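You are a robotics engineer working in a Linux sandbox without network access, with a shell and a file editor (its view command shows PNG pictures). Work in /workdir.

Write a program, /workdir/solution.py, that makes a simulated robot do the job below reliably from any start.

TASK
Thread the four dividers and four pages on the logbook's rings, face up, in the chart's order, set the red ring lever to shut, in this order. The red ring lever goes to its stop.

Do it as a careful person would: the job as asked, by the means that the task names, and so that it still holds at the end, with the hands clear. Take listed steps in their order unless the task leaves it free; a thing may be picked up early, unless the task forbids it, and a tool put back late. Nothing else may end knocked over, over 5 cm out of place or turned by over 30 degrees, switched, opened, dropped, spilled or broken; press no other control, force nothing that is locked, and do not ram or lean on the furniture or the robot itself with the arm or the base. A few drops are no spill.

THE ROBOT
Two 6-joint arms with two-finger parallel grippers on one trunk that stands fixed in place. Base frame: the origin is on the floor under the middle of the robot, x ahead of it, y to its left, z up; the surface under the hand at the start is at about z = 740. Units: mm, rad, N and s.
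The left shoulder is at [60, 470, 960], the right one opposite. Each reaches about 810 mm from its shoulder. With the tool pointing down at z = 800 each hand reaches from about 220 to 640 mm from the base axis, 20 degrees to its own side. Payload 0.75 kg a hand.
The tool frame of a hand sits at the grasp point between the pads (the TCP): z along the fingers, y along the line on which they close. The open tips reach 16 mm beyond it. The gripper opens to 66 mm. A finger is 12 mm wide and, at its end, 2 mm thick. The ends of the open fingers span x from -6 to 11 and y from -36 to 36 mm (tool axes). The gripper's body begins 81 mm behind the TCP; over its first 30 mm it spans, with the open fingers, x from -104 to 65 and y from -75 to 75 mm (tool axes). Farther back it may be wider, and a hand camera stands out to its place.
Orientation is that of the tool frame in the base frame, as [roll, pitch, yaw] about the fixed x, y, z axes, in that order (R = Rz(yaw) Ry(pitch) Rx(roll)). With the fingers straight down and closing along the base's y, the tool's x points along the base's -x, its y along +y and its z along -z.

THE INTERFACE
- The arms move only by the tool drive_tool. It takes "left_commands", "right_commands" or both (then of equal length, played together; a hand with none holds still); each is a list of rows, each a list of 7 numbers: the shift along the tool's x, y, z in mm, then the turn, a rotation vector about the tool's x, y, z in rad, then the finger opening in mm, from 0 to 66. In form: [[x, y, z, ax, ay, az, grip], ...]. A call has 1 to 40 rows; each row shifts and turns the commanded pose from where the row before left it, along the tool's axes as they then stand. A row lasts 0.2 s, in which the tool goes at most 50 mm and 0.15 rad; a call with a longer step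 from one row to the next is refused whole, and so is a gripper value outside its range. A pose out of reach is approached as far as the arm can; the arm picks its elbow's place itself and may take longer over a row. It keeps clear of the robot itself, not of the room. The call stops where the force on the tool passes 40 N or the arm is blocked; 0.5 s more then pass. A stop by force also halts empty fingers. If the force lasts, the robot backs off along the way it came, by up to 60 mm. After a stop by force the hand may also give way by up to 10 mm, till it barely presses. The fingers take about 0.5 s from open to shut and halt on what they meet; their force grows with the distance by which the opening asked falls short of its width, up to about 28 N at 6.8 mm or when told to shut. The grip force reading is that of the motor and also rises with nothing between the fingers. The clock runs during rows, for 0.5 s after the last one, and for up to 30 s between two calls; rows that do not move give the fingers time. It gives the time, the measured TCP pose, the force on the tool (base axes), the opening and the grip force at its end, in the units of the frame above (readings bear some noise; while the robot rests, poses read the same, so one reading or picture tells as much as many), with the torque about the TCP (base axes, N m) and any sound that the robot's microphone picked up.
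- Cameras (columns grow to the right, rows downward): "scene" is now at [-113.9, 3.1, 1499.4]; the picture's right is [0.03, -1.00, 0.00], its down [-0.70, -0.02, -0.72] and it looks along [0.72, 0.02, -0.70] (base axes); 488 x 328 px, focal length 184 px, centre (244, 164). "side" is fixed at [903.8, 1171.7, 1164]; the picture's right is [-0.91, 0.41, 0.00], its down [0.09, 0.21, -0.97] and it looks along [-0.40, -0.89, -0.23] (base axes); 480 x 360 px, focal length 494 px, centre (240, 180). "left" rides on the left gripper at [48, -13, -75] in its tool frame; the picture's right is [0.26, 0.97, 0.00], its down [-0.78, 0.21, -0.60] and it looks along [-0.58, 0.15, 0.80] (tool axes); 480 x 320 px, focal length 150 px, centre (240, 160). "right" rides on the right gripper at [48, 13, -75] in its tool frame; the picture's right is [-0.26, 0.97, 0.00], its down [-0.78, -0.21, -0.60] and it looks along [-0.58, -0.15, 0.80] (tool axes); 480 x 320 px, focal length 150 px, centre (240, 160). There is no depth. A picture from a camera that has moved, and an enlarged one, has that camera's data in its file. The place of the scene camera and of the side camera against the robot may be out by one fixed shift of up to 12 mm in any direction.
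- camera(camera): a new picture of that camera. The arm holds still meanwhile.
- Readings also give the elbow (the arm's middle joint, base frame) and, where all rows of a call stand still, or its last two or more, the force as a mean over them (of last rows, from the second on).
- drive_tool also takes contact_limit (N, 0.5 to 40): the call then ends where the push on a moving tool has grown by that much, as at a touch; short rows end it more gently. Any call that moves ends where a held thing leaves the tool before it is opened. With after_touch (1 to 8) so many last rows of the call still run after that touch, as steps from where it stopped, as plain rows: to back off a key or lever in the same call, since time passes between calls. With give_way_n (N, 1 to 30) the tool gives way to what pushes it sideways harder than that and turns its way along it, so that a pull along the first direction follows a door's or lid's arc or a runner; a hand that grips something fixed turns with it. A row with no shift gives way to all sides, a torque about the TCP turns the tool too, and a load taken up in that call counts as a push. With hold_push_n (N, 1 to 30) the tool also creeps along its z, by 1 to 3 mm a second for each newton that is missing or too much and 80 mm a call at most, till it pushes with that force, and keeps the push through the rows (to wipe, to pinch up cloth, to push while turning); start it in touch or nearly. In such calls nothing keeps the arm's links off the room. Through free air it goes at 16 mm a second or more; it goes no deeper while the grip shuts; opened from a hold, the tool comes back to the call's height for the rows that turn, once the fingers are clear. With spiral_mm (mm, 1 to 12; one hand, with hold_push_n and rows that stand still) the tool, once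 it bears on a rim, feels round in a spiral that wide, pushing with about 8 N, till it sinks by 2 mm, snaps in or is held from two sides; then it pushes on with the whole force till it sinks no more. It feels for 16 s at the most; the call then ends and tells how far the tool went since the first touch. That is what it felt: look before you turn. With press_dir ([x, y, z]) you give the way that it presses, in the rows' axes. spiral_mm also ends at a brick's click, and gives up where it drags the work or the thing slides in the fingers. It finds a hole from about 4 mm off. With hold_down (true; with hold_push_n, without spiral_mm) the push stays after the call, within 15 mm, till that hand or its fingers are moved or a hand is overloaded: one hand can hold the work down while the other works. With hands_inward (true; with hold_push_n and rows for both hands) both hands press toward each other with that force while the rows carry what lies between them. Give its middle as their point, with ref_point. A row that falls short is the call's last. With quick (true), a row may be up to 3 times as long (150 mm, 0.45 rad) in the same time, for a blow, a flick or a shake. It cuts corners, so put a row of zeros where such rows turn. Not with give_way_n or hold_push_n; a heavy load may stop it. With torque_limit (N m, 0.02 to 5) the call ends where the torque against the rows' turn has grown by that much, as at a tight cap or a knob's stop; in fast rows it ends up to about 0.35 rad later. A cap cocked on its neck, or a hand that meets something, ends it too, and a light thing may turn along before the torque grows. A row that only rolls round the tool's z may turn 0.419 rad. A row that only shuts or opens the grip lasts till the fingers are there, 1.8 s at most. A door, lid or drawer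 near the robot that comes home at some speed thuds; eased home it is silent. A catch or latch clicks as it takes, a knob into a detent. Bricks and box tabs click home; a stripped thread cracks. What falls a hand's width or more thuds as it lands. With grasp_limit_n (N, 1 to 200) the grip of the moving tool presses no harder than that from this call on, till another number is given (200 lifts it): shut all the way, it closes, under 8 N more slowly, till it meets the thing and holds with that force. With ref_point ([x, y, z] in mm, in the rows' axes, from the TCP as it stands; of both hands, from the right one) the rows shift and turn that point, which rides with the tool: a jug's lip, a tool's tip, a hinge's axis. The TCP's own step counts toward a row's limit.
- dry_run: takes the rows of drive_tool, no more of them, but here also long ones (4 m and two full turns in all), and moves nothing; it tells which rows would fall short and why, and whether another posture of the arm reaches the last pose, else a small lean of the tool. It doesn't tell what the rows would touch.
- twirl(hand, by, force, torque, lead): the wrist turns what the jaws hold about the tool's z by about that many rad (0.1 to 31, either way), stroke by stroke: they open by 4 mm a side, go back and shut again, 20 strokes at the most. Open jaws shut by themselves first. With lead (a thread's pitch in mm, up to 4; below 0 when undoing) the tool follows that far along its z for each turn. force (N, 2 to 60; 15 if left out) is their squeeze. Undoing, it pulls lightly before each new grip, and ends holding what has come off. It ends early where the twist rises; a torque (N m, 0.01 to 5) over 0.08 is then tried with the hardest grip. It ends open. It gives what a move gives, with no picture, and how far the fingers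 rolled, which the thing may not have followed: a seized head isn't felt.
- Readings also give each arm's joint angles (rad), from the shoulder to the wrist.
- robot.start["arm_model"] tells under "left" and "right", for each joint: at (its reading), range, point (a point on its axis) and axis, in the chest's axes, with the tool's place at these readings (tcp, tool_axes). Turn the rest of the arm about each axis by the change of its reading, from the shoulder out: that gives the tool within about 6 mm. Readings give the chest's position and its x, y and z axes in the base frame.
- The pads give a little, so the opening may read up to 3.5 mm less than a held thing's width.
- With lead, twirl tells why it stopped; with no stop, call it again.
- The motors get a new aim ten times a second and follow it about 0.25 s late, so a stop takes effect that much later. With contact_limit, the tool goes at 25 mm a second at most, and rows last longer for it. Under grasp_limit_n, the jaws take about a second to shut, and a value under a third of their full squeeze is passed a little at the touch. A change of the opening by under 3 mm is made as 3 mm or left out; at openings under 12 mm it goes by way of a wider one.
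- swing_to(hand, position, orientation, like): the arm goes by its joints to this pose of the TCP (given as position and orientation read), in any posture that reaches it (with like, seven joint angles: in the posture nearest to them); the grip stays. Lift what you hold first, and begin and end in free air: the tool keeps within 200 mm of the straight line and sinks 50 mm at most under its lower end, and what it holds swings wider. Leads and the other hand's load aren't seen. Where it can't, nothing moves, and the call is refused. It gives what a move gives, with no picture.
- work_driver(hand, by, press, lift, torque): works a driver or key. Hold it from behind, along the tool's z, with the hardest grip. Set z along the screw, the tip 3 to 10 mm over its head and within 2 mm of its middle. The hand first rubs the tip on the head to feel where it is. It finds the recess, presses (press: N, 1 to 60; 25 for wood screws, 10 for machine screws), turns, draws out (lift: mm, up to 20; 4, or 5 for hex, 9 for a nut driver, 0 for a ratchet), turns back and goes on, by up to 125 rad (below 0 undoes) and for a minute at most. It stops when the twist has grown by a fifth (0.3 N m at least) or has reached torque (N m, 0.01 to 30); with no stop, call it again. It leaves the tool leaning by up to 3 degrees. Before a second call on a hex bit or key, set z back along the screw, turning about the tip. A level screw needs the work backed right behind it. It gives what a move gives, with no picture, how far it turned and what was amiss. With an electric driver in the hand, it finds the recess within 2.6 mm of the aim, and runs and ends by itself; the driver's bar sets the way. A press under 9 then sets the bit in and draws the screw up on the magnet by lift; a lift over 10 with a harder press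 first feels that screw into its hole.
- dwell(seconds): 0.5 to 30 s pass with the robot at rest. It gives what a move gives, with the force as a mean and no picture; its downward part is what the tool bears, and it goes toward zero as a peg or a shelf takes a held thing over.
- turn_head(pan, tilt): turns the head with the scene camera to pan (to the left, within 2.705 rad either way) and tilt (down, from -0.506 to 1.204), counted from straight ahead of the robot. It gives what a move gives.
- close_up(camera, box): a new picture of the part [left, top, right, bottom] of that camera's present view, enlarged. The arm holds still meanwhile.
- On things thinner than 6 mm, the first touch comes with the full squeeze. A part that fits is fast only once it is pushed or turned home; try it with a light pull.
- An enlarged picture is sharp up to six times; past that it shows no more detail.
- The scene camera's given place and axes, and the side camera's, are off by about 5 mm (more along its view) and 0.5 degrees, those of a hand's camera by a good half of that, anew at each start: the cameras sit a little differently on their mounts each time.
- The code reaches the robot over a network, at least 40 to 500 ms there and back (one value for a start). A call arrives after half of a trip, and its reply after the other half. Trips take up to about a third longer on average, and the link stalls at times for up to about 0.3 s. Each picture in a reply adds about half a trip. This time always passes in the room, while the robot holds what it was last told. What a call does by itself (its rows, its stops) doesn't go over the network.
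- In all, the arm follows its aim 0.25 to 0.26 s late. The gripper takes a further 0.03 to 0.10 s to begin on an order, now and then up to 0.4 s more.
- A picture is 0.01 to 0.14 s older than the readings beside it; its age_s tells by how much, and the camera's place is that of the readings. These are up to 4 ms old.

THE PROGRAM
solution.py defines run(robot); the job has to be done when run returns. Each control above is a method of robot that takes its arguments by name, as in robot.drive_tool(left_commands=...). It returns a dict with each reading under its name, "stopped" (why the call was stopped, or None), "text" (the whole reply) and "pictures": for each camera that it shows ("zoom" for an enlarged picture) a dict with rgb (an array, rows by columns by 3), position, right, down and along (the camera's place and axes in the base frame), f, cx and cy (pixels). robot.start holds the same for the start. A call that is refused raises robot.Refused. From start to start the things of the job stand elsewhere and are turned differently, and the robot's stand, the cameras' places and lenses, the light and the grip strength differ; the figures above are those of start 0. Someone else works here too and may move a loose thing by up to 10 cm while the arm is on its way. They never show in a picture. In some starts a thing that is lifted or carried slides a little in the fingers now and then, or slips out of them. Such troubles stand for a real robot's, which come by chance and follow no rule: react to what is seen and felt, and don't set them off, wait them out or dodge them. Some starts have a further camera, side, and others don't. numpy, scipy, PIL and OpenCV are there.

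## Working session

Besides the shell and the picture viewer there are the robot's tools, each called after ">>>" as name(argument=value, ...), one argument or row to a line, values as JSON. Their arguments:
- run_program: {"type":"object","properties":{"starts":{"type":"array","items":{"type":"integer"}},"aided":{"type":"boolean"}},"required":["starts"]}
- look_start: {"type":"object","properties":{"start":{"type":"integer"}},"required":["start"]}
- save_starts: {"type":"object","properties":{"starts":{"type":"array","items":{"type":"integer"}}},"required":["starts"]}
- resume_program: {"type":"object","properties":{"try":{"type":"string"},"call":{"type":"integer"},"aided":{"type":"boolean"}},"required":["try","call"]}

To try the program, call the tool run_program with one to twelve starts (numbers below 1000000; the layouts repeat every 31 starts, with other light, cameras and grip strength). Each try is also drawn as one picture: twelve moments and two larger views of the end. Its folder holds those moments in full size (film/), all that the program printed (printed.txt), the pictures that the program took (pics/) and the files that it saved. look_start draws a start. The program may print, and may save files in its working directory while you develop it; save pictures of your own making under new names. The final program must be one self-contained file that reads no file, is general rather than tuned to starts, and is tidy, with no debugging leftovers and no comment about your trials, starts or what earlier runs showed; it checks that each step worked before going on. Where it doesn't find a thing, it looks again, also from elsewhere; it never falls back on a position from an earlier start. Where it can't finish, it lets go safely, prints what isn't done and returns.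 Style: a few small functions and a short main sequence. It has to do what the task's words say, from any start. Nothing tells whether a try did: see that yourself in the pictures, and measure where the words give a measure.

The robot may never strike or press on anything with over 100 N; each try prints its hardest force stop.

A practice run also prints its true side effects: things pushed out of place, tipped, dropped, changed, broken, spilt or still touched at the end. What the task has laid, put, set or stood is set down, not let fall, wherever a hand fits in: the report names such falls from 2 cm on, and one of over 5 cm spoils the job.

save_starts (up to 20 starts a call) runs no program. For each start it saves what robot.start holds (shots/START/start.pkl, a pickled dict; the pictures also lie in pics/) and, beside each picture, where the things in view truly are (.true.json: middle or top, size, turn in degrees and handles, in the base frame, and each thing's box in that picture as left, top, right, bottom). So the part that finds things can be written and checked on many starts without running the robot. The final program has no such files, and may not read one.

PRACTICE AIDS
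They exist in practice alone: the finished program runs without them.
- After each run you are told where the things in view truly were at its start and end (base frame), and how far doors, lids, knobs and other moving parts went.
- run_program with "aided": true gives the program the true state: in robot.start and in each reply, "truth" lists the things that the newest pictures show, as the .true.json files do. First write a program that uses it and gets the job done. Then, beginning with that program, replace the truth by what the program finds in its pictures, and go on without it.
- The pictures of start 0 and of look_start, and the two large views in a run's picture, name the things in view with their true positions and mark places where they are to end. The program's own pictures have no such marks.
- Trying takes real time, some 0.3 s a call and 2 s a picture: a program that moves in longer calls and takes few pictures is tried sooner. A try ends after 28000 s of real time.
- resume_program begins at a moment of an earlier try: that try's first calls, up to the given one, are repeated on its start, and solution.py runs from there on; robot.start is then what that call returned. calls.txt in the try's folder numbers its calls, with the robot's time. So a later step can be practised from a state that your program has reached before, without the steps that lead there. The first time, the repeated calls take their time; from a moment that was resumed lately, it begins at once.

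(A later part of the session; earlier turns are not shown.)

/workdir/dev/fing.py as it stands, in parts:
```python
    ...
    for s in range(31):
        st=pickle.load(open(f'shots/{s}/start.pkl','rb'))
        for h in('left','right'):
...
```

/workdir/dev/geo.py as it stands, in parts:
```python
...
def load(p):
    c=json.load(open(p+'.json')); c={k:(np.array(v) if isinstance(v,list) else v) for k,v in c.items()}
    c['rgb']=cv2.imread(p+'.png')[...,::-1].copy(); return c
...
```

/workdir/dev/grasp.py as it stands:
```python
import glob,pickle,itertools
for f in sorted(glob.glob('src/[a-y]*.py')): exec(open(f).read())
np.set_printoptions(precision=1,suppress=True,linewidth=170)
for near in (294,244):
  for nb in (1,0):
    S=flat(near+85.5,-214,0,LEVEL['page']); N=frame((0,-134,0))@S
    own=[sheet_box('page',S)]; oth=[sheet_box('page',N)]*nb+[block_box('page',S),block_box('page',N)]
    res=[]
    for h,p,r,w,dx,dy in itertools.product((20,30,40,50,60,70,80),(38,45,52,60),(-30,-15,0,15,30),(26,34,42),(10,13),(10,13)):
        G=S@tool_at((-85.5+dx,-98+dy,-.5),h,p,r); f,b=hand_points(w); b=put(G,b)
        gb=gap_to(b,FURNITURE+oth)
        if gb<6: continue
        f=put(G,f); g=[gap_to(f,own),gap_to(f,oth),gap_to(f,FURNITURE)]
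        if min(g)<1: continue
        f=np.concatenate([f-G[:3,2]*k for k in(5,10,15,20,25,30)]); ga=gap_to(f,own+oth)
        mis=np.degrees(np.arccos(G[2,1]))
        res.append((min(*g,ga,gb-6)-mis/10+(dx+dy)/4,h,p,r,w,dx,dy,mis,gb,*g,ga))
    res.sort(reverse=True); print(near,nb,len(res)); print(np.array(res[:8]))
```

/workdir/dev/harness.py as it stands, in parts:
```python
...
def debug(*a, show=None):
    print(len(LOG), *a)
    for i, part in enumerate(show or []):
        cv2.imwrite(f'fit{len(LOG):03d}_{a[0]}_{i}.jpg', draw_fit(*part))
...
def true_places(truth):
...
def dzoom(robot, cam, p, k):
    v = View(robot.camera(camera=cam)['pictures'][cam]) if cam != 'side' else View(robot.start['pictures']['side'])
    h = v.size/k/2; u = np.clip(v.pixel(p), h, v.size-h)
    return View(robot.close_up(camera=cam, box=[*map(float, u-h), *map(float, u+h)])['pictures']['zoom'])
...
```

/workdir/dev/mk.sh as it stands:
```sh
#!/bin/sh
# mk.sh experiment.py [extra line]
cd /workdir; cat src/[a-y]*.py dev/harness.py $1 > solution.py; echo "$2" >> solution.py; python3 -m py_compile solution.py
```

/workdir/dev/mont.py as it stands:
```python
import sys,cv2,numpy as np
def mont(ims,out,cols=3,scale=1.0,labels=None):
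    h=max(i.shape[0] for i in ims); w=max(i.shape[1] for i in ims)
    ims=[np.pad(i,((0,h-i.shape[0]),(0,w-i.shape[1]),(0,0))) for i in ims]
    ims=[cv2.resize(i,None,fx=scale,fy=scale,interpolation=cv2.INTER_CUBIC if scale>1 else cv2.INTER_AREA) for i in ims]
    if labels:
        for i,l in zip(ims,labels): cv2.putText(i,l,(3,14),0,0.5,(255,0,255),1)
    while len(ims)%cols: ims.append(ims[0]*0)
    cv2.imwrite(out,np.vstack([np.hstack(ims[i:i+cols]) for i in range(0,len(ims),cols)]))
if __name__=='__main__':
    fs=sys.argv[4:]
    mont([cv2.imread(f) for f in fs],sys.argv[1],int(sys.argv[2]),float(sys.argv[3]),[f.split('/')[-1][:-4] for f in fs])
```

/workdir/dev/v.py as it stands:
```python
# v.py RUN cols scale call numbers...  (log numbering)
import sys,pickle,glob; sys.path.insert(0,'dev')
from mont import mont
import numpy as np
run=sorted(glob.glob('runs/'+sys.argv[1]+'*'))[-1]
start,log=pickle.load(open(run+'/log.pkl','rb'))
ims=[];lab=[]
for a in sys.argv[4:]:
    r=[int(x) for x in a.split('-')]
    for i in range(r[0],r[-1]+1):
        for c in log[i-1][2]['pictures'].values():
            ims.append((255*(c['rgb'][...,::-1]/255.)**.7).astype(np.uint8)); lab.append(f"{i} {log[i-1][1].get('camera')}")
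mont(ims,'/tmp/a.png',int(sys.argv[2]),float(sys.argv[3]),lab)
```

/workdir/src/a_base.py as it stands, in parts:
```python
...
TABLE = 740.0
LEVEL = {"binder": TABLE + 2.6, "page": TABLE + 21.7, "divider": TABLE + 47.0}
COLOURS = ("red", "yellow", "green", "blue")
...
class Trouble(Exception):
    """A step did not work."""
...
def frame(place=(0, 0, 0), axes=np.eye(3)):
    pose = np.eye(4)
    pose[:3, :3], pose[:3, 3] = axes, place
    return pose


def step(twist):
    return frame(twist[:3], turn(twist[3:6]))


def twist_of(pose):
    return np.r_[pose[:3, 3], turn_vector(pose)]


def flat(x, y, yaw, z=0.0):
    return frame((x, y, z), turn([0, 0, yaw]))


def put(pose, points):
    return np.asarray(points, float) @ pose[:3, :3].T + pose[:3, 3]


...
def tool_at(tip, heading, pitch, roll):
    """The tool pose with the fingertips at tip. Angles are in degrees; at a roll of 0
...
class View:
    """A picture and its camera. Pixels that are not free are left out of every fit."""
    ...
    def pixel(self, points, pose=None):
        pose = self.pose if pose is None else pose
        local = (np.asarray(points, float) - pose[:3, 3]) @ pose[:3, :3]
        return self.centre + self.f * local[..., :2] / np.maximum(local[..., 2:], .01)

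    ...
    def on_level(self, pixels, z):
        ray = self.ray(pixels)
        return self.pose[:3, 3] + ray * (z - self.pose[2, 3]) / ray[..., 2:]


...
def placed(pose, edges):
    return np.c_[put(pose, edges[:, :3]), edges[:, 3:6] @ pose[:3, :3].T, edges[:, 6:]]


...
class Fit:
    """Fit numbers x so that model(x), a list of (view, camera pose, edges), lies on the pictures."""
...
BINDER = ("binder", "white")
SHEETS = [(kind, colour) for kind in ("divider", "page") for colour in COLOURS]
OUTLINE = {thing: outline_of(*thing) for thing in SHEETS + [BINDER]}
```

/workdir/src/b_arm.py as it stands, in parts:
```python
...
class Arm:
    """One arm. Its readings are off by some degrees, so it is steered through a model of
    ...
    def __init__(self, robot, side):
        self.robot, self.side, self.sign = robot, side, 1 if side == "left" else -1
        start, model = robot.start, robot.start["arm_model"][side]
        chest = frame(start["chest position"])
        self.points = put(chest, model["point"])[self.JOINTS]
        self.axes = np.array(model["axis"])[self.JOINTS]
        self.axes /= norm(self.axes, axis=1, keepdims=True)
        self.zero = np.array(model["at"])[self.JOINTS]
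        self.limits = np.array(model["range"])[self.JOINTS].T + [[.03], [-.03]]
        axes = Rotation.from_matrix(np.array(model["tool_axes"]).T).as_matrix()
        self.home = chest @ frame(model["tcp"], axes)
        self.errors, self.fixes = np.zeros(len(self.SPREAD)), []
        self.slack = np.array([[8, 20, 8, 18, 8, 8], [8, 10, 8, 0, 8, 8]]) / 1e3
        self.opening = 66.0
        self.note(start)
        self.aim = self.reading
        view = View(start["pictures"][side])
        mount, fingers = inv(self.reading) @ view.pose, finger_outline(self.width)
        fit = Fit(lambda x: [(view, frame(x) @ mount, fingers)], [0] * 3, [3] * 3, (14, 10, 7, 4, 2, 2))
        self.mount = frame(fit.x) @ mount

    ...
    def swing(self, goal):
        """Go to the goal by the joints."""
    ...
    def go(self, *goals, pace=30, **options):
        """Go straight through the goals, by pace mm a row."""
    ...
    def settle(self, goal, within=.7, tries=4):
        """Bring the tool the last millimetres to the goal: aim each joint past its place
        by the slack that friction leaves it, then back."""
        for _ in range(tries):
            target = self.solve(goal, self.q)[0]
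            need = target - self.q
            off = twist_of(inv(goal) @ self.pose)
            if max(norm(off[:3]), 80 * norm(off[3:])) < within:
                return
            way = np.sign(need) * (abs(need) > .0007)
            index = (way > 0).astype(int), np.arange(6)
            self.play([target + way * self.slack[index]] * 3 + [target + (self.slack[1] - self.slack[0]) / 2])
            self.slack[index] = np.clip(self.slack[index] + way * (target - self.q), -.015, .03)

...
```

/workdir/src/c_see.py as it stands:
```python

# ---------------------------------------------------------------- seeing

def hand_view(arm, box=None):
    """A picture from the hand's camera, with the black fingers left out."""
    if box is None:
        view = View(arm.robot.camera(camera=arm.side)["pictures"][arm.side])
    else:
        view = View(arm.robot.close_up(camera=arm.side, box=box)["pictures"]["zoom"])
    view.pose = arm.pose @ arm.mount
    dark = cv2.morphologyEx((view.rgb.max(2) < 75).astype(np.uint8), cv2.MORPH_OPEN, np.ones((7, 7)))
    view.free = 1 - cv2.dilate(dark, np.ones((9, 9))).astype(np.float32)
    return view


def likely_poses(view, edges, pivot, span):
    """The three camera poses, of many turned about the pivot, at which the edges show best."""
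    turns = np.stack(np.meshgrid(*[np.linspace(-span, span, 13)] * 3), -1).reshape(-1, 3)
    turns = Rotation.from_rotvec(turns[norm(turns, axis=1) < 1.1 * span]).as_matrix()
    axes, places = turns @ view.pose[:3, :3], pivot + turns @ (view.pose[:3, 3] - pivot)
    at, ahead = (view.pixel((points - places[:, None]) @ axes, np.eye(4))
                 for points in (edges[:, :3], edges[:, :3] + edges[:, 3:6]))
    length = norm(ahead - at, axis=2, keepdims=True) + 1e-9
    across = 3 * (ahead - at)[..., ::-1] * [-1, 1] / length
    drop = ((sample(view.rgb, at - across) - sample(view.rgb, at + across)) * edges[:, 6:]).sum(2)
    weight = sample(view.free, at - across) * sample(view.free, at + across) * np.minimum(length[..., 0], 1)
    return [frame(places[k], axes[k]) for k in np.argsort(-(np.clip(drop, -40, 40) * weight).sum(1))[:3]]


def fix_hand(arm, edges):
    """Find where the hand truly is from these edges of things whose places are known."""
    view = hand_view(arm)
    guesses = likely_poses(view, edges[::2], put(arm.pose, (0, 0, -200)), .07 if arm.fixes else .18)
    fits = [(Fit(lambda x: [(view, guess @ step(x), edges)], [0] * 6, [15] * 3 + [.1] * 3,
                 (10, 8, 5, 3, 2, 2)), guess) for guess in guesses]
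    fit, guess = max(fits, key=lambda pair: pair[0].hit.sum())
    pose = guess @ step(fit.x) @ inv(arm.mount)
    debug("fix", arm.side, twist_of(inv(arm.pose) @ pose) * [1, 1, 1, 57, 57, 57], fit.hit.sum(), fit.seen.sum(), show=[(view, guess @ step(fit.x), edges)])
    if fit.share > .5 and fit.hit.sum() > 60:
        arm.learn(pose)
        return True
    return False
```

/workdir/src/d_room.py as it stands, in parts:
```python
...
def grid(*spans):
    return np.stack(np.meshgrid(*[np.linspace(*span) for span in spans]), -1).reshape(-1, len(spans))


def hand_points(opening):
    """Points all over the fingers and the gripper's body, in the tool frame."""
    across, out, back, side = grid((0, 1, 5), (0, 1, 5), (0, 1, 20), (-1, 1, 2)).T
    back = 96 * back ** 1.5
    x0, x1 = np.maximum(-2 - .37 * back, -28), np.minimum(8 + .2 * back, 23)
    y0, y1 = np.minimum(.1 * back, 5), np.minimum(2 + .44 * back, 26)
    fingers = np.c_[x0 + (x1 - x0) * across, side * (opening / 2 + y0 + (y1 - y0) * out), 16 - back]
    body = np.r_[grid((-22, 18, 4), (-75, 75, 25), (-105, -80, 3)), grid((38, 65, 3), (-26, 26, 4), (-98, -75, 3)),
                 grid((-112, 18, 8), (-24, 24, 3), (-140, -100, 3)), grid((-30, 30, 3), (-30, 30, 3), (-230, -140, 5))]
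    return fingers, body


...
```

View /tmp/a.png

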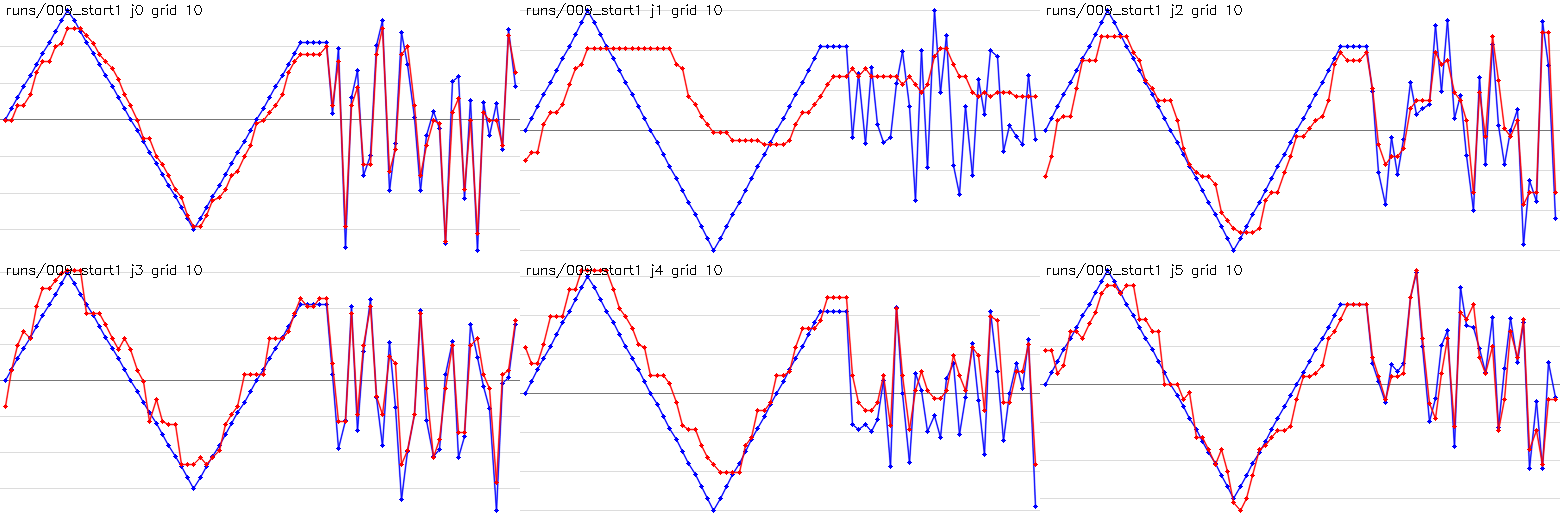

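```bash
cd /workdir && python3 - <<'E'
import re
s=open('src/d_room.py').read()
s=s.replace('def hand_points(opening):','def hand_points(sign, opening):')
s=s.replace('''    body = np.r_[grid((-22, 18, 4), (-75, 75, 25), (-105, -80, 3)), grid((38, 65, 3), (-26, 26, 4), (-98, -75, 3)),
                 grid((-112, 18, 8), (-24, 24, 3), (-140, -100, 3)), grid((-30, 30, 3), (-30, 30, 3), (-230, -140, 5))]
    return fingers, body''','''    rail = grid((-22, 18, 4), (-75, 75, 25), (-105, -80, 3))
    camera = grid((40, 60, 2), (-10, 10, 3), (-97, -77, 3)) - (0, 14 * sign, 0)
    bracket = grid((-112, 18, 8), (-24, 24, 3), (-140, -100, 3))
    wrist = grid((-30, 30, 3), (-30, 30, 3), (-230, -140, 5))
    return fingers, np.r_[rail, camera, bracket, wrist]''')
open('src/d_room.py','w').write(s)
s=open('dev/grasp.py').read()
s=s.replace('hand_points(w)','hand_points(-1,w)').replace("(20,30,40,50,60,70,80),(38,45,52,60),(-30,-15,0,15,30),(26,34,42),(10,13),(10,13)","(40,50,60,70,80,90,100),(38,45,52,60,67),(-45,-30,-15,0,15,30,45),(26,34,42),(8,12,),(12,)")
open('dev/grasp.py','w').write(s)
E
python3 dev/grasp.py
```

```text
294 1 645
[[ 7.9 50.  60.  15.  42.   8.  12.  61.1 19.   9.  10.   9.4  9. ]
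 [ 7.8 40.  52.   0.  42.  12.  12.  52.  14.   8.1  8.   7.   7.2]
 [ 7.6 40.  60.   0.  42.   8.  12.  60.  16.3  9.1 11.1  9.7  8.6]
 [ 7.4 50.  52.  15.  42.  12.  12.  53.5 17.4  8.2  7.7  6.7  7.1]
 [ 7.2 60.  52.  30.  42.  12.  12.  57.8 22.4  8.1  7.9  7.4  7. ]
 [ 7.2 70.  45.  45.  42.  12.  12.  60.  14.3  7.5  7.2  7.2  7.6]
 [ 7.1 60.  45.  45.  42.  12.  12.  60.  13.1  7.5  8.5  7.2  9.1]
 [ 6.9 60.  45.  30.  34.   8.  12.  52.2 15.2  8.   8.7  7.8  7.1]]
294 0 943
[[  9.   80.   60.    0.   42.   12.   12.   60.   47.1   9.7   9.    9.7   9.4]
 [  8.7  60.   60.  -15.   42.   12.   12.   61.1  48.5   9.   12.6   9.4   8.8]
 [  8.4  70.   38.    0.   34.   12.   12.   38.   21.2   8.4  11.9   6.2   7.5]
 [  8.4  60.   38.    0.   34.   12.   12.   38.   21.2   7.8  14.7   6.2   6.7]
 [  8.4  50.   38.    0.   34.   12.   12.   38.   14.4   7.4  14.4   6.2   6.3]
 [  8.4  80.   60.    0.   42.    8.   12.   60.   48.1   9.8  12.8   9.7   9.4]
 [  8.3  90.   60.   15.   42.   12.   12.   61.1  45.2   8.6   9.9   9.4   8.4]
 [  8.2  60.   45.  -15.   34.   12.   12.   46.9  33.6   7.8  11.9   7.3   6.9]]
244 1 165
[[  4.8  90.   67.    0.   34.   12.   12.   67.   24.4   6.1   5.5  13.8   5.8]
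 [  4.5  70.   67.  -15.   34.   12.   12.   67.8  12.1   5.4   8.8  13.5   5.3]
 [  4.5 100.   67.   15.   34.   12.   12.   67.8  33.6   5.4   6.7  13.5   5.3]
 [  4.3  70.   67.  -15.   42.   12.   12.   67.8  12.1   6.9   5.1  12.    7.1]
 [  4.1  90.   67.    0.   34.    8.   12.   67.   21.5   6.1   8.5  13.8   5.8]
 [  4.   80.   67.    0.   34.   12.   12.   67.   20.9   5.1   7.3  13.8   4.7]
 [  4.   80.   60.    0.   34.   12.   12.   60.   16.4   5.8   4.   11.7   5.5]
 [  3.9  90.   67.    0.   42.   12.   12.   67.   24.4   7.7   4.6  12.2   6.6]]
244 0 261
[[  9.   80.   60.    0.   42.   12.   12.   60.   16.4   9.7   9.    9.7   9.4]
 [  8.3  90.   60.   15.   42.   12.   12.   61.1  28.4   8.6   9.9   9.4   8.4]
 [  7.7  80.   38.   15.   34.   12.   12.   40.4  12.1   6.8  10.4   5.7   6.2]
 [  7.6 100.   52.   30.   42.   12.   12.   57.8  29.9   7.9   8.1   7.4   7.8]
 [  7.4  90.   60.   15.   42.    8.   12.   61.1  25.5   9.   13.    9.4   8.6]
 [  7.4  90.   52.   15.   42.   12.   12.   53.5  25.5   9.5   7.4   6.7   9.2]
 [  7.4  80.   52.   15.   42.   12.   12.   53.5  20.1   8.3  12.3   6.7   7.8]
 [  7.2  70.   60.    0.   42.   12.   12.   60.   13.2   8.1  11.6   9.7   7.9]]
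```

```bash
cd /workdir && python3 - <<'E'
import sys,pickle,glob,json; sys.path.insert(0,'dev')
for f in sorted(glob.glob('src/[a-y]*.py')): exec(open(f).read())
exec(open('dev/harness.py').read())
print(glob.glob('shots/0/*'),glob.glob('shots/0/pics/*')[:5])
rows={}
for s in range(31):
    st=pickle.load(open(f'shots/{s}/start.pkl','rb')); tr={}
    for f in glob.glob(f'shots/{s}/pics/*true.json'):
        j=json.load(open(f)); j=j if isinstance(j,list) else j.get('things',j)
        tr.update({t['name']:t for t in j})
    P=true_places(tr); v=View(st['pictures']['scene']); hsv=cv2.cvtColor(st['pictures']['scene']['rgb'].astype(np.float32)/255,cv2.COLOR_RGB2HSV)
    def at(p): u=v.pixel(p).astype(int); return hsv[u[1],u[0]]*[1,100,100]
    for k in P:
        if k[0]=='divider': rows.setdefault(k,[]).append(at(put(P[k],(-35,-45,0))))
        if k==BINDER: rows.setdefault('liner',[]).append(at(put(P[k],(-35,-60,0)))); rows.setdefault('table',[]).append(at(put(P[k],(-125,30,0))))
        if k==('page','green'): rows.setdefault('wood',[]).append(at(put(P[k],(0,-111,0))));rows.setdefault('page',[]).append(at(put(P[k],(-60,-50,0))))
for k,r in rows.items():
    r=np.array(r); r[:,0]=(r[:,0]+40)%360-40; print(k,np.percentile(r,[0,10,50,90,100],axis=0).T.round().astype(int).tolist())
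E
```

```text
['shots/0/start.pkl', 'shots/0/pics'] ['shots/0/pics/000_scene.png', 'shots/0/pics/000_left.json', 'shots/0/pics/000_left.png', 'shots/0/pics/000_side.true.json', 'shots/0/pics/000_scene.json']
('divider', 'blue') [[212, 215, 217, 219, 225], [43, 44, 53, 58, 78], [7, 55, 61, 71, 78]]
('divider', 'green') [[121, 126, 130, 137, 140], [38, 40, 43, 46, 48], [40, 41, 46, 55, 58]]
wood [[29, 30, 32, 35, 204], [2, 10, 48, 53, 55], [53, 55, 60, 88, 100]]
page [[0, 14, 33, 240, 300], [1, 2, 5, 9, 9], [73, 80, 87, 95, 99]]
('divider', 'yellow') [[42, 43, 44, 47, 50], [63, 70, 74, 76, 78], [74, 77, 84, 93, 96]]
('divider', 'red') [[2, 3, 5, 6, 33], [24, 57, 63, 65, 67], [15, 63, 70, 80, 88]]
liner [[36, 39, 51, 81, 120], [1, 5, 10, 15, 17], [68, 75, 85, 96, 97]]
table [[44, 60, 73, 138, 195], [4, 7, 10, 14, 16], [44, 46, 55, 64, 67]]
```

```bash
cd /workdir && python3 - <<'E'
s=open('src/c_see.py').read()
head='''
# ---------------------------------------------------------------- seeing

HUES = {"red": (4, 13), "yellow": (49, 10), "green": (132, 30), "blue": (217, 25)}
# each thing's coloured patch: its middle, its area and the direction of its long side
PATCH = {"page": ((62, -52, 0), 2950, np.pi / 2), "divider": ((0, -44, 0), 21900, 0),
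         "binder": ((61, 173, 0), 2300, np.pi / 2)}


def blobs(view, colour):
    hue, richness, light = cv2.split(cv2.cvtColor(view.rgb / 255, cv2.COLOR_RGB2HSV))
    middle, width = HUES[colour]
    mask = (abs((hue - middle + 180) % 360 - 180) < width) & (richness > .3) & (light > .15) & (view.free > 0)
    mask = cv2.morphologyEx(mask.astype(np.uint8), cv2.MORPH_CLOSE, np.ones((3, 3)))
    found = cv2.findContours(mask, cv2.RETR_EXTERNAL, cv2.CHAIN_APPROX_NONE)[0]
    return [blob[:, 0] for blob in sorted(found, key=cv2.contourArea, reverse=True) if len(blob) > 15]


def box_around(view, point, zoom):
    half = view.size / zoom / 2
    middle = np.clip(view.pixel(point), half, view.size - half)
    return np.r_[middle - half, middle + half].tolist()


class Scene:
    """The scene camera, and the places of the things as it has seen them."""

    def __init__(self, robot):
        self.robot, self.correction, self.places = robot, np.eye(4), {}
        robot.turn_head(pan=0, tilt=.87)
        self.whole = View(robot.camera(camera="scene")["pictures"]["scene"])

    def view(self, point, zoom):
        view = View(self.robot.close_up(camera="scene", box=box_around(self.whole, point, zoom))["pictures"]["zoom"])
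        view.pose = view.pose @ self.correction
        return view

    def edges(self):
        return np.concatenate([placed(pose, OUTLINE[thing]) for thing, pose in self.places.items()])

    @staticmethod
    def fit_lying(view, thing, guess):
        fit = Fit(lambda x: [(view, view.pose, placed(guess @ flat(*x), OUTLINE[thing]))],
                  [0] * 3, (15, 15, .15), (14, 10, 7, 4, 2, 2))
        return fit.hit.mean(), guess @ flat(*fit.x)

    def check(self, thing, guess):
        """The thing's pose if it lies near the guess, else None; and the picture."""
        view = self.view(put(guess, OUTLINE[thing][:, :3].mean(0)), 5)
        share, pose = self.fit_lying(view, thing, guess)
        debug("check", thing, round(share, 2), twist_of(inv(guess) @ pose)[[0, 1, 5]] * [1, 1, 57], show=[(view, view.pose, placed(pose, OUTLINE[thing]))])
        return (pose if share > .45 else None), view

    def find(self, thing, overview):
        middle, area, slant = PATCH[thing[0]]
        level, fits = LEVEL[thing[0]], []
        for blob in blobs(overview, "blue" if thing == BINDER else thing[1]):
            centre, size, angle = cv2.minAreaRect(overview.on_level(blob + .5, level)[:, :2].astype(np.float32))
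            if .25 < size[0] * size[1] / area < 1.6:
                yaw = np.radians(angle + 90 * (size[0] < size[1])) - slant
                guess = flat(*centre, (yaw + np.pi / 2) % np.pi - np.pi / 2, level) @ inv(frame(middle))
                fits.append(self.fit_lying(overview, thing, guess))
        for _, guess in sorted(fits, key=lambda fit: -fit[0])[:2]:
            pose, view = self.check(thing, guess)
            if pose is not None:
                self.places[thing] = pose
                return view
        raise Trouble(f"the {thing[1]} {thing[0]} is not to be seen")

    def overview(self):
        return self.view((430, 0, TABLE), 1.5)

    def survey(self):
        """Find everything, and true up the camera by the things' known sizes and heights."""
        overview, things = self.overview(), SHEETS + [BINDER]
        views = [self.find(thing, overview) for thing in things]

        def poses(x):
            return {thing: self.places[thing] @ flat(*move) for thing, move in zip(things, x[6:].reshape(-1, 3))}

        fit = Fit(lambda x: [(view, view.pose @ step(x), placed(pose, OUTLINE[thing]))
                             for view, (thing, pose) in zip(views, poses(x).items())],
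                  [0] * 33, [7] * 3 + [.008] * 3 + [30, 30, .1] * 9, (5, 3, 2, 2))
        self.places, self.correction = poses(fit.x), self.correction @ step(fit.x)
        debug("survey", fit.x[:6] * [1, 1, 1, 57, 57, 57], fit.share)

    def read_chart(self):
        """The chart shows two rows of four: dividers in full colour, pages by their headers."""
        view = self.view((780, 30, TABLE + 130), 2.2)
        for thing, pose in self.places.items():
            cv2.fillConvexPoly(view.free, cv2.convexHull(view.pixel(put(pose, OUTLINE[thing][:, :3])).astype(np.int32)), 0)
        paper = (view.rgb.min(2) > .75 * view.rgb.max(2)) & (view.rgb.min(2) > 90)
        spots = {}
        for colour in COLOURS:
            drawn = []
            for blob in blobs(view, colour):
                inside = cv2.fillConvexPoly(np.zeros(paper.shape, np.uint8), cv2.convexHull(blob), 1)
                around = cv2.dilate(inside, np.ones((9, 9))) > cv2.dilate(inside, np.ones((5, 5)))
                if paper[around].mean() > .85 and view.free[around].all():
                    drawn.append((blob[:, 0].mean(), blob[:, 1].min()))
            spots.update(zip((("divider", colour), ("page", colour)), drawn))
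        if len(spots) < len(SHEETS):
            raise Trouble("the chart cannot be read")
        rows = sorted(spots, key=lambda thing: spots[thing][1])
        return sorted(rows[:4], key=spots.get) + sorted(rows[4:], key=spots.get)

'''
s=s.replace('\n# ---------------------------------------------------------------- seeing\n',head)
open('src/c_see.py','w').write(s)
s=open('src/b_arm.py').read()
s=s.replace("[[8, 20, 8, 18, 8, 8], [8, 10, 8, 0, 8, 8]]","[[3, 22, 5, 6, 8, 3], [3, 8, 5, 1, 0, 3]]").replace("abs(need) > .0007","abs(need) > .0012").replace("+ way * (target - self.q), -.015, .03)","+ .5 * way * (target - self.q), -.01, .035)")
open('src/b_arm.py','w').write(s)
E
cat > dev/e7.py <<'E'
def exp(robot):
    L, R = Arm(robot, 'left'), Arm(robot, 'right')
    for a in (L, R): a.swing(tool_at((330, a.sign*470, 1030), 0, 90, -90))
    sc = Scene(robot); t=time.time(); sc.survey(); print(time.time()-t); print(sc.read_chart())
    P = true_places(robot.truth)
    print(np.array([twist_of(inv(P[k]) @ sc.places[k])[[0, 1, 5]]*[1, 1, 57] for k in P]).T)
    B = sc.places[BINDER]; out = []
    def grab(a, tag, F, pts):
        fix_hand(a, sc.edges()); v = hand_view(a); vs = [v]+[hand_view(a, box_around(v, put(F, p), 5)) for p in pts]
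        out.append((tag, F, [(v.rgb, v.pose, v.f, v.centre) for v in vs]))
    for a, G in ((L, tool_at((0, 60, 85), -90, 45, 180)), (L, tool_at((-70, 30, 70), -45, 45, 180)), (R, tool_at((-30, -30, 60), 80, 45, 0))):
        a.swing(frame((0, 0, 80)) @ B @ G); fix_hand(a, sc.edges()); a.go(B @ G); grab(a, BINDER, B, [(-40, 0, 15), (40, 0, 15)]); a.go(frame((0, 0, 80)) @ B @ G)
        a.swing(tool_at((330, a.sign*470, 1030), 0, 90, -90))
    for th in (('page', 'blue'), ('divider', 'red')):
        S = sc.places[th]; R.swing(S @ tool_at((10, -30, 50), 50, 65, 0)); grab(R, th, S, [(-40, 0, 0), (40, 0, 0)])
    pickle.dump(out, open('sil.pkl', 'wb'))
E
dev/mk.sh dev/e7.py
```

```text
(no output)
```

>>> run_program(
  starts=[2],
  aided=true,
)

```text
start 2: the program ran to its end; ended at 13 s after 12 calls; force stops 0; side effects: none; picture: runs/010_start2/film.png
truly, at the start (base frame, mm): blue divider middle [564.0, 279.0, 786.0], turned -93.0 degrees; shut down page middle [380.0, -254.0, 762.0], its own corners [[294.0, -204.0, 761.0], [294.0, -312.0, 762.0], [465.0, -312.0, 762.0], [465.0, -204.0, 762.0]], 100% lying open; green divider middle [549.0, -412.0, 786.0], turned -92.0 degrees; cameras page middle [380.0, 436.0, 762.0], its own corners [[295.0, 486.0, 761.0], [295.0, 378.0, 761.0], [466.0, 378.0, 762.0], [466.0, 486.0, 762.0]], 100% lying open; yellow divider middle [566.0, 442.0, 786.0], turned -94.0 degrees; batteries page middle [380.0, -388.0, 762.0], its own corners [[294.0, -338.0, 761.0], [294.0, -446.0, 761.0], [465.0, -446.0, 762.0], [465.0, -338.0, 762.0]], 100% lying open; red divider middle [560.0, -251.0, 786.0], turned -90.0 degrees; start up page middle [380.0, 302.0, 762.0], its own corners [[295.0, 352.0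, 761.0], [295.0, 244.0, 761.0], [466.0, 244.0, 762.0], [466.0, 352.0, 762.0]], 100% lying open; logbook binder middle [459.0, -68.0, 756.0], turned -94.0 degrees; red ring lever middle [377.0, 1.0, 751.0], turned to 45.0 degrees (shut 0.0, open 45.0); logbook front cover middle [472.0, 137.0, 741.0], turned to -0.0 degrees (shut 90.0, open 0.0); logbook ring bow middle [464.0, 9.0, 774.0], turned to 45.0 degrees (shut 0.0, open 45.0); logbook spine middle [466.0, 35.0, 741.0], turned to -0.0 degrees (shut 90.0, open 0.0)
truly, at the end (base frame, mm): blue divider middle [564.0, 279.0, 786.0], turned -93.0 degrees; shut down page middle [380.0, -254.0, 762.0], its own corners [[294.0, -204.0, 761.0], [294.0, -312.0, 762.0], [465.0, -312.0, 762.0], [465.0, -204.0, 762.0]], 100% lying open; green divider middle [549.0, -412.0, 786.0], turned -92.0 degrees; cameras page middle [380.0, 436.0, 762.0], its own corners [[295.0, 486.0, 761.0], [295.0, 378.0, 761.0], [466.0, 378.0, 762.0], [466.0, 486.0, 762.0]], 100% lying open; yellow divider middle [566.0, 442.0, 786.0], turned -94.0 degrees; batteries page middle [380.0, -388.0, 762.0], its own corners [[294.0, -338.0, 761.0], [294.0, -446.0, 761.0], [465.0, -446.0, 762.0], [465.0, -338.0, 762.0]], 100% lying open; red divider middle [560.0, -251.0, 786.0], turned -90.0 degrees; start up page middle [380.0, 302.0, 762.0], its own corners [[295.0, 352.0, 761.0], [295.0, 244.0, 761.0], [466.0, 244.0, 762.0], [466.0, 352.0, 762.0]], 100% lying open; logbook binder middle [459.0, -68.0, 756.0], turned -94.0 degrees; red ring lever middle [377.0, 1.0, 751.0], turned to 45.0 degrees (shut 0.0, open 45.0)
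truly, parts that move: red ring lever turns from 0 (shut) to 45 (open) degrees: 45 at the start, 45 to 45 on the way, 45 at the end; logbook front cover turns from 90 (shut) to 0 (open) degrees: -0 at the start, -0 to -0 on the way, -0 at the end; logbook ring bow turns from 0 (shut) to 45 (open) degrees: 45 at the start, 45 to 45 on the way, 45 at the end; logbook spine turns from 90 (shut) to 0 (open) degrees: -0 at the start, -0 to -0 on the way, -0 at the end
6 check ('divider', 'red') 0.93 [ 0.4 -0.2  0. ]
7 check ('divider', 'yellow') 0.93 [ 0.3 -0.1 -0. ]
8 check ('divider', 'green') 0.93 [0.5 0.1 0. ]
9 check ('divider', 'blue') 0.93 [ 0.3 -0.1  0.1]
10 check ('page', 'red') 1.0 [0.2 0.  0. ]
11 check ('page', 'yellow') 0.28 [-2.2 -0.6 -0.2]
12 check ('page', 'yellow') 0.36 [-0.7 -0.   0. ]
Traceback (most recent call last):
  File "solution.py", line 589, in run
    try: exp(robot)
         ~~~^^^^^^^
  File "solution.py", line 595, in exp
    sc = Scene(robot); t=time.time(); sc.survey(); print(time.time()-t); print(sc.read_chart())
                                      ~~~~~~~~~^^
  File "solution.py", line 431, in survey
    views = [self.find(thing, overview) for thing in things]
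             ~~~~~~~~~^^^^^^^^^^^^^^^^^
  File "solution.py", line 423, in find
    raise Trouble(f"the {thing[1]} {thing[0]} is not to be seen")
<run_path>.Trouble: the yellow page is not to be seen
```

```bash
cd /workdir && python3 dev/mont.py /tmp/a.png 2 .7 runs/010_start2/fit01[12]* && cp /tmp/a.png /tmp/b.png && python3 dev/v.py 010 1 2 5
```

```text
(no output)
```

View /tmp/a.png

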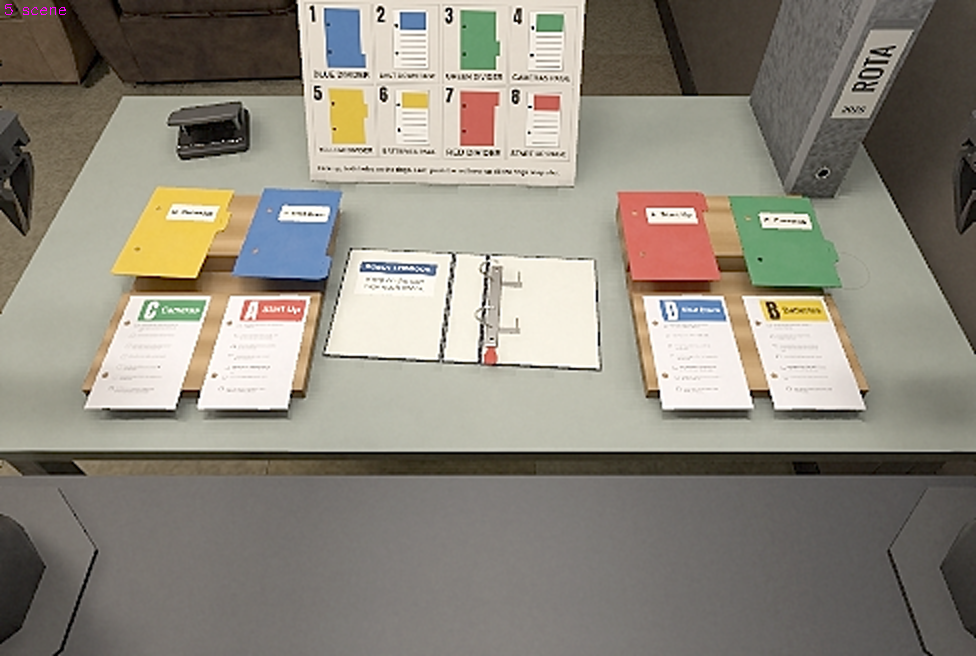

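View /tmp/b.png

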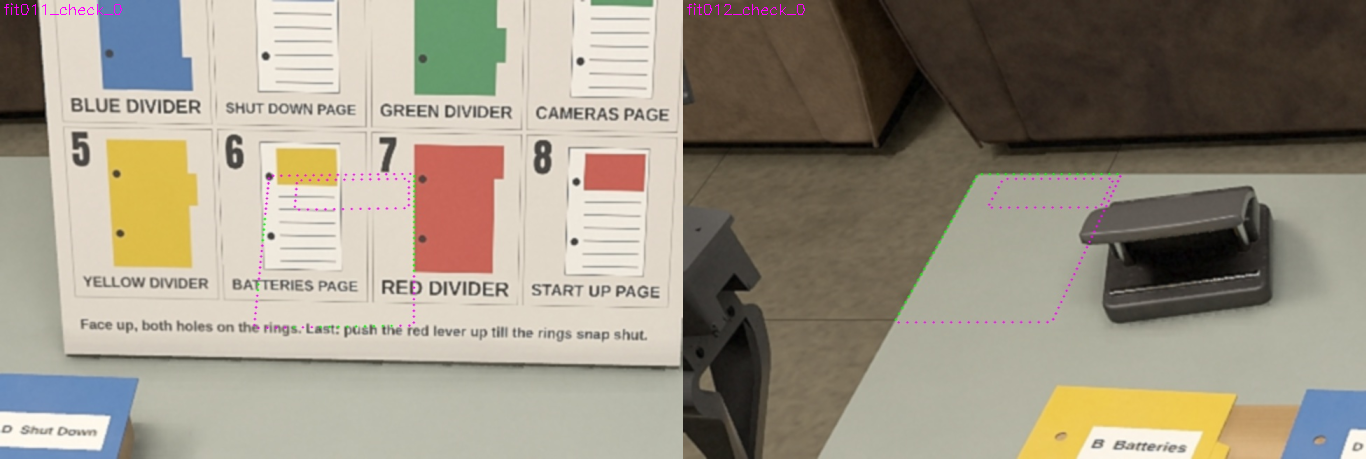

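```bash
cd /workdir && cat > dev/load.py <<'E'
import sys,pickle,glob; sys.path.insert(0,'dev')
for f in sorted(glob.glob('src/[a-y]*.py')): exec(compile(open(f).read(),f,'exec'))
exec(open('dev/harness.py').read())
from mont import mont
def load(r): return pickle.load(open(sorted(glob.glob('runs/'+r+'*'))[-1]+'/log.pkl','rb'))
def pic(log,i): return View(list(log[i-1][2]['pictures'].values())[0])
def unpack(t):
    v=View.__new__(View); v.rgb,v.pose,v.f,v.centre=t; v.size=np.array(v.rgb.shape[1::-1]); v.free=np.ones(v.rgb.shape[:2],np.float32); return v
def debug(*a,show=None): print(*a)
E
python3 - <<'E'
exec(open('dev/load.py').read())
st,log=load('010'); v=pic(log,5)
hsv=cv2.cvtColor(v.rgb/255,cv2.COLOR_RGB2HSV)
print(hsv[146:163:2,378:414:3,0].round().astype(int)); print((hsv[146:163:2,378:414:3,1]*100).round().astype(int))
for b in blobs(v,'yellow'): print(b.mean(0),cv2.minAreaRect(v.on_level(b+.5,761)[:,:2].astype(np.float32))[1:])
E
```

```text
[[32 33 34 34 35 37 38 38 41 43 48 49]
 [33 38 41 43 40 42 41 42 42 43 45 41]
 [37 44 41 44 46 45 45 45 46 46 46 45]
 [35 45 33 38 46 46 46 46 46 46 46 46]
 [30 45 37 37 45 43 43 45 45 44 45 45]
 [24 43 42 38 45 45 44 45 45 45 45 45]
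 [23 41 43 38 44 45 45 45 46 46 45 45]
 [26 34 43 41 44 45 44 44 44 44 43 43]
 [29 26 31 33 36 35 33 31 32 33 32 33]]
[[54 55 54 54 52 53 53 52 53 53 54 53]
 [16 21 18 19 21 20 21 21 21 21 20 23]
 [13 47 33 42 54 55 57 58 58 57 54 27]
 [12 61 55 68 76 76 76 76 77 77 78 41]
 [ 8 54 68 66 70 77 75 78 82 80 83 58]
 [ 6 38 67 37 64 82 75 77 77 78 77 71]
 [ 7 23 58 56 65 76 76 76 77 77 77 77]
 [16 12 34 28 38 44 44 43 43 44 45 45]
 [18  9 10 10 11 11 10 11 11 11 10 11]]
[ 86.9 116. ] ((135.88662719726562, 188.6909942626953), 86.01285552978516)
[173.2  57.6] ((170.37521362304688, 68.29864501953125), 8.322924613952637)
[399.1 153.1] ((100.5975112915039, 47.03667449951172), 89.92523956298828)
[162.7 232.5] ((98.27447509765625, 14.290558815002441), 89.92479705810547)
[300.3  14.8] ((62.61019515991211, 175.31570434570312), 80.09210205078125)
[282.7 233.2] ((69.51597595214844, 11.885284423828125), 89.92481231689453)
[207.3  49.8] ((50.83266830444336, 46.70808792114258), 89.9260482788086)
[83.2 45.9] ((144.61724853515625, 30.20779037475586), 89.92597198486328)
[  7.7 228.3] ((10.10544204711914, 36.58184051513672), 6.397850513458252)
[44.6 74.2] ((197.3292999267578, 10.488574981689453), 1.2335151433944702)
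[118.5  44.8] ((36.18927764892578, 47.76572799682617), 16.643314361572266)
[43.9 46.7] ((52.22498321533203, 17.72612190246582), 43.6719970703125)
[318.8   2.1] ((32.24666213989258, 45.23847961425781), 81.58767700195312)
[  6.2 141. ] ((67.74352264404297, 15.370231628417969), 0.9884331822395325)
[32.9 45.6] ((27.891340255737305, 18.535690307617188), 52.018760681152344)
[139.8  44. ] ((43.291439056396484, 38.78267288208008), 11.15991497039795)
[330.2  23.6] ((15.519268035888672, 48.874515533447266), 54.690181732177734)
[53.9 44. ] ((62.19845199584961, 15.755075454711914), 11.34227180480957)
[ 12.4 125.2] ((21.88786506652832, 31.416799545288086), 21.650911331176758)
[ 19.9 116.3] ((30.454431533813477, 8.060539245605469), 22.507383346557617)
[ 73.5 229.4] ((38.97109603881836, 2.414930820465088), 89.9248275756836)
[326.2  16.4] ((19.292570114135742, 29.50958251953125), 81.06961059570312)
[318.5  47. ] ((144.62420654296875, 5.966114044189453), 89.92613983154297)
[366.1 109.5] ((2.9388914108276367, 95.95928955078125), 88.08878326416016)
[ 47.5 229. ] ((2.349452257156372, 50.876304626464844), 2.6454548835754395)
[373.7 138.5] ((36.43324279785156, 5.403341293334961), 7.832733631134033)
[370.6 127. ] ((2.2501072883605957, 30.733013153076172), 85.02926635742188)
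```

```bash
cd /workdir && python3 - <<'E'
s=open('src/c_see.py').read()
s=s.replace('''HUES = {"red": (4, 13), "yellow": (49, 10), "green": (132, 30), "blue": (217, 25)}''','''# hue, its play and the least saturation
HUES = {"red": (4, 13, .4), "yellow": (49, 10, .55), "green": (132, 30, .27), "blue": (217, 25, .3)}''')
s=s.replace("middle, width = HUES[colour]","middle, play, least = HUES[colour]").replace("< width) & (richness > .3)","< play) & (richness > least)").replace("/ area < 1.6","/ area < 2.5")
open('src/c_see.py','w').write(s)
E
dev/mk.sh dev/e7.py
```

```text
(no output)
```

>>> run_program(
  starts=[2],
  aided=true,
)

```text
start 2: the program ran to its end; ended at 15 s after 15 calls; force stops 0; side effects: none; picture: runs/011_start2/film.png
truly, at the start (base frame, mm): blue divider middle [564.0, 279.0, 786.0], turned -93.0 degrees; shut down page middle [380.0, -254.0, 762.0], its own corners [[294.0, -204.0, 761.0], [294.0, -312.0, 762.0], [465.0, -312.0, 762.0], [465.0, -204.0, 762.0]], 100% lying open; green divider middle [549.0, -412.0, 786.0], turned -92.0 degrees; cameras page middle [380.0, 436.0, 762.0], its own corners [[295.0, 486.0, 761.0], [295.0, 378.0, 761.0], [466.0, 378.0, 762.0], [466.0, 486.0, 762.0]], 100% lying open; yellow divider middle [566.0, 442.0, 786.0], turned -94.0 degrees; batteries page middle [380.0, -388.0, 762.0], its own corners [[294.0, -338.0, 761.0], [294.0, -446.0, 761.0], [465.0, -446.0, 762.0], [465.0, -338.0, 762.0]], 100% lying open; red divider middle [560.0, -251.0, 786.0], turned -90.0 degrees; start up page middle [380.0, 302.0, 762.0], its own corners [[295.0, 352.0, 761.0], [295.0, 244.0, 761.0], [466.0, 244.0, 762.0], [466.0, 352.0, 762.0]], 100% lying open; logbook binder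 middle [459.0, -68.0, 756.0], turned -94.0 degrees; red ring lever middle [377.0, 1.0, 751.0], turned to 45.0 degrees (shut 0.0, open 45.0); logbook front cover middle [472.0, 137.0, 741.0], turned to -0.0 degrees (shut 90.0, open 0.0); logbook ring bow middle [464.0, 9.0, 774.0], turned to 45.0 degrees (shut 0.0, open 45.0); logbook spine middle [466.0, 35.0, 741.0], turned to -0.0 degrees (shut 90.0, open 0.0)
truly, at the end (base frame, mm): blue divider middle [564.0, 279.0, 786.0], turned -93.0 degrees; shut down page middle [380.0, -254.0, 762.0], its own corners [[294.0, -204.0, 761.0], [294.0, -312.0, 762.0], [465.0, -312.0, 762.0], [465.0, -204.0, 762.0]], 100% lying open; green divider middle [549.0, -412.0, 786.0], turned -92.0 degrees; cameras page middle [380.0, 436.0, 762.0], its own corners [[295.0, 486.0, 761.0], [295.0, 378.0, 761.0], [466.0, 378.0, 762.0], [466.0, 486.0, 762.0]], 100% lying open; yellow divider middle [566.0, 442.0, 786.0], turned -94.0 degrees; batteries page middle [380.0, -388.0, 762.0], its own corners [[294.0, -338.0, 761.0], [294.0, -446.0, 761.0], [465.0, -446.0, 762.0], [465.0, -338.0, 762.0]], 100% lying open; red divider middle [560.0, -251.0, 786.0], turned -90.0 degrees; start up page middle [380.0, 302.0, 762.0], its own corners [[295.0, 352.0, 761.0], [295.0, 244.0, 761.0], [466.0, 244.0, 762.0], [466.0, 352.0, 762.0]], 100% lying open; logbook binder middle [459.0, -68.0, 756.0], turned -94.0 degrees; red ring lever middle [377.0, 1.0, 751.0], turned to 45.0 degrees (shut 0.0, open 45.0)
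truly, parts that move: red ring lever turns from 0 (shut) to 45 (open) degrees: 45 at the start, 45 to 45 on the way, 45 at the end; logbook front cover turns from 90 (shut) to 0 (open) degrees: -0 at the start, -0 to -0 on the way, -0 at the end; logbook ring bow turns from 0 (shut) to 45 (open) degrees: 45 at the start, 45 to 45 on the way, 45 at the end; logbook spine turns from 90 (shut) to 0 (open) degrees: -0 at the start, -0 to -0 on the way, -0 at the end
6 check ('divider', 'red') 0.93 [ 0.4 -0.2  0. ]
7 check ('divider', 'yellow') 0.93 [ 0.3 -0.   0. ]
8 check ('divider', 'green') 0.93 [0.5 0.1 0.1]
9 check ('divider', 'blue') 0.93 [ 0.3 -0.1  0.1]
10 check ('page', 'red') 1.0 [0.2 0.  0. ]
11 check ('page', 'yellow') 0.96 [ 0.1 -0.1  0.1]
12 check ('page', 'green') 0.99 [-0.   0.1  0.1]
13 check ('page', 'blue') 1.0 [-0.1  0.1  0.1]
14 check ('binder', 'white') 0.19 [ 0.9 -1.5  1. ]
15 check ('binder', 'white') 0.26 [3.4 1.9 1.3]
Traceback (most recent call last):
  File "solution.py", line 590, in run
    try: exp(robot)
         ~~~^^^^^^^
  File "solution.py", line 596, in exp
    sc = Scene(robot); t=time.time(); sc.survey(); print(time.time()-t); print(sc.read_chart())
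                                      ~~~~~~~~~^^
  File "solution.py", line 432, in survey
    views = [self.find(thing, overview) for thing in things]
             ~~~~~~~~~^^^^^^^^^^^^^^^^^
  File "solution.py", line 424, in find
    raise Trouble(f"the {thing[1]} {thing[0]} is not to be seen")
<run_path>.Trouble: the white binder is not to be seen
```

```bash
cd /workdir && python3 - <<'E'
exec(open('dev/load.py').read())
st,log=load('011'); v=pic(log,5); B=true_places({t['name']:t for t in log[3][2]['truth']})[BINDER]
for b in blobs(v,'blue'): print(b.mean(0),cv2.minAreaRect(put(inv(B),v.on_level(b+.5,742.6))[:,:2].astype(np.float32)))
print(Scene.fit_lying(v,BINDER,B)[0],[round(Scene.fit_lying(v,BINDER,B@flat(*d))[0],2) for d in((10,0,0),(0,10,0),(0,-10,0),(0,20,0),(0,0,.1))])
E
```

```text
[144.9 117.6] ((120.61814880371094, 334.33929443359375), (184.18955993652344, 134.62509155273438), 1.1465016603469849)
[171.4  18.9] ((656.13427734375, 369.11749267578125), (218.55494689941406, 69.54644775390625), 13.67248821258545)
[349.4 154.7] ((14.27999496459961, -250.7399444580078), (30.778640747070312, 62.37464141845703), 3.925152540206909)
[205.8  10.2] ((728.39208984375, 240.42135620117188), (64.65684509277344, 49.497154235839844), 7.291405200958252)
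[196.7 134. ] ((60.74641036987305, 173.11184692382812), (11.344179153442383, 40.8524169921875), 3.9252891540527344)
[213.5 134.1] ((60.11989212036133, 127.13788604736328), (11.288667678833008, 17.68854522705078), 3.9253101348876953)
[331.4 154.8] ((9.239734649658203, -201.41561889648438), (27.258161544799805, 5.357947826385498), 9.663322448730469)
1.0 [np.float64(1.0), np.float64(1.0), np.float64(1.0), np.float64(1.0), np.float64(1.0)]
```

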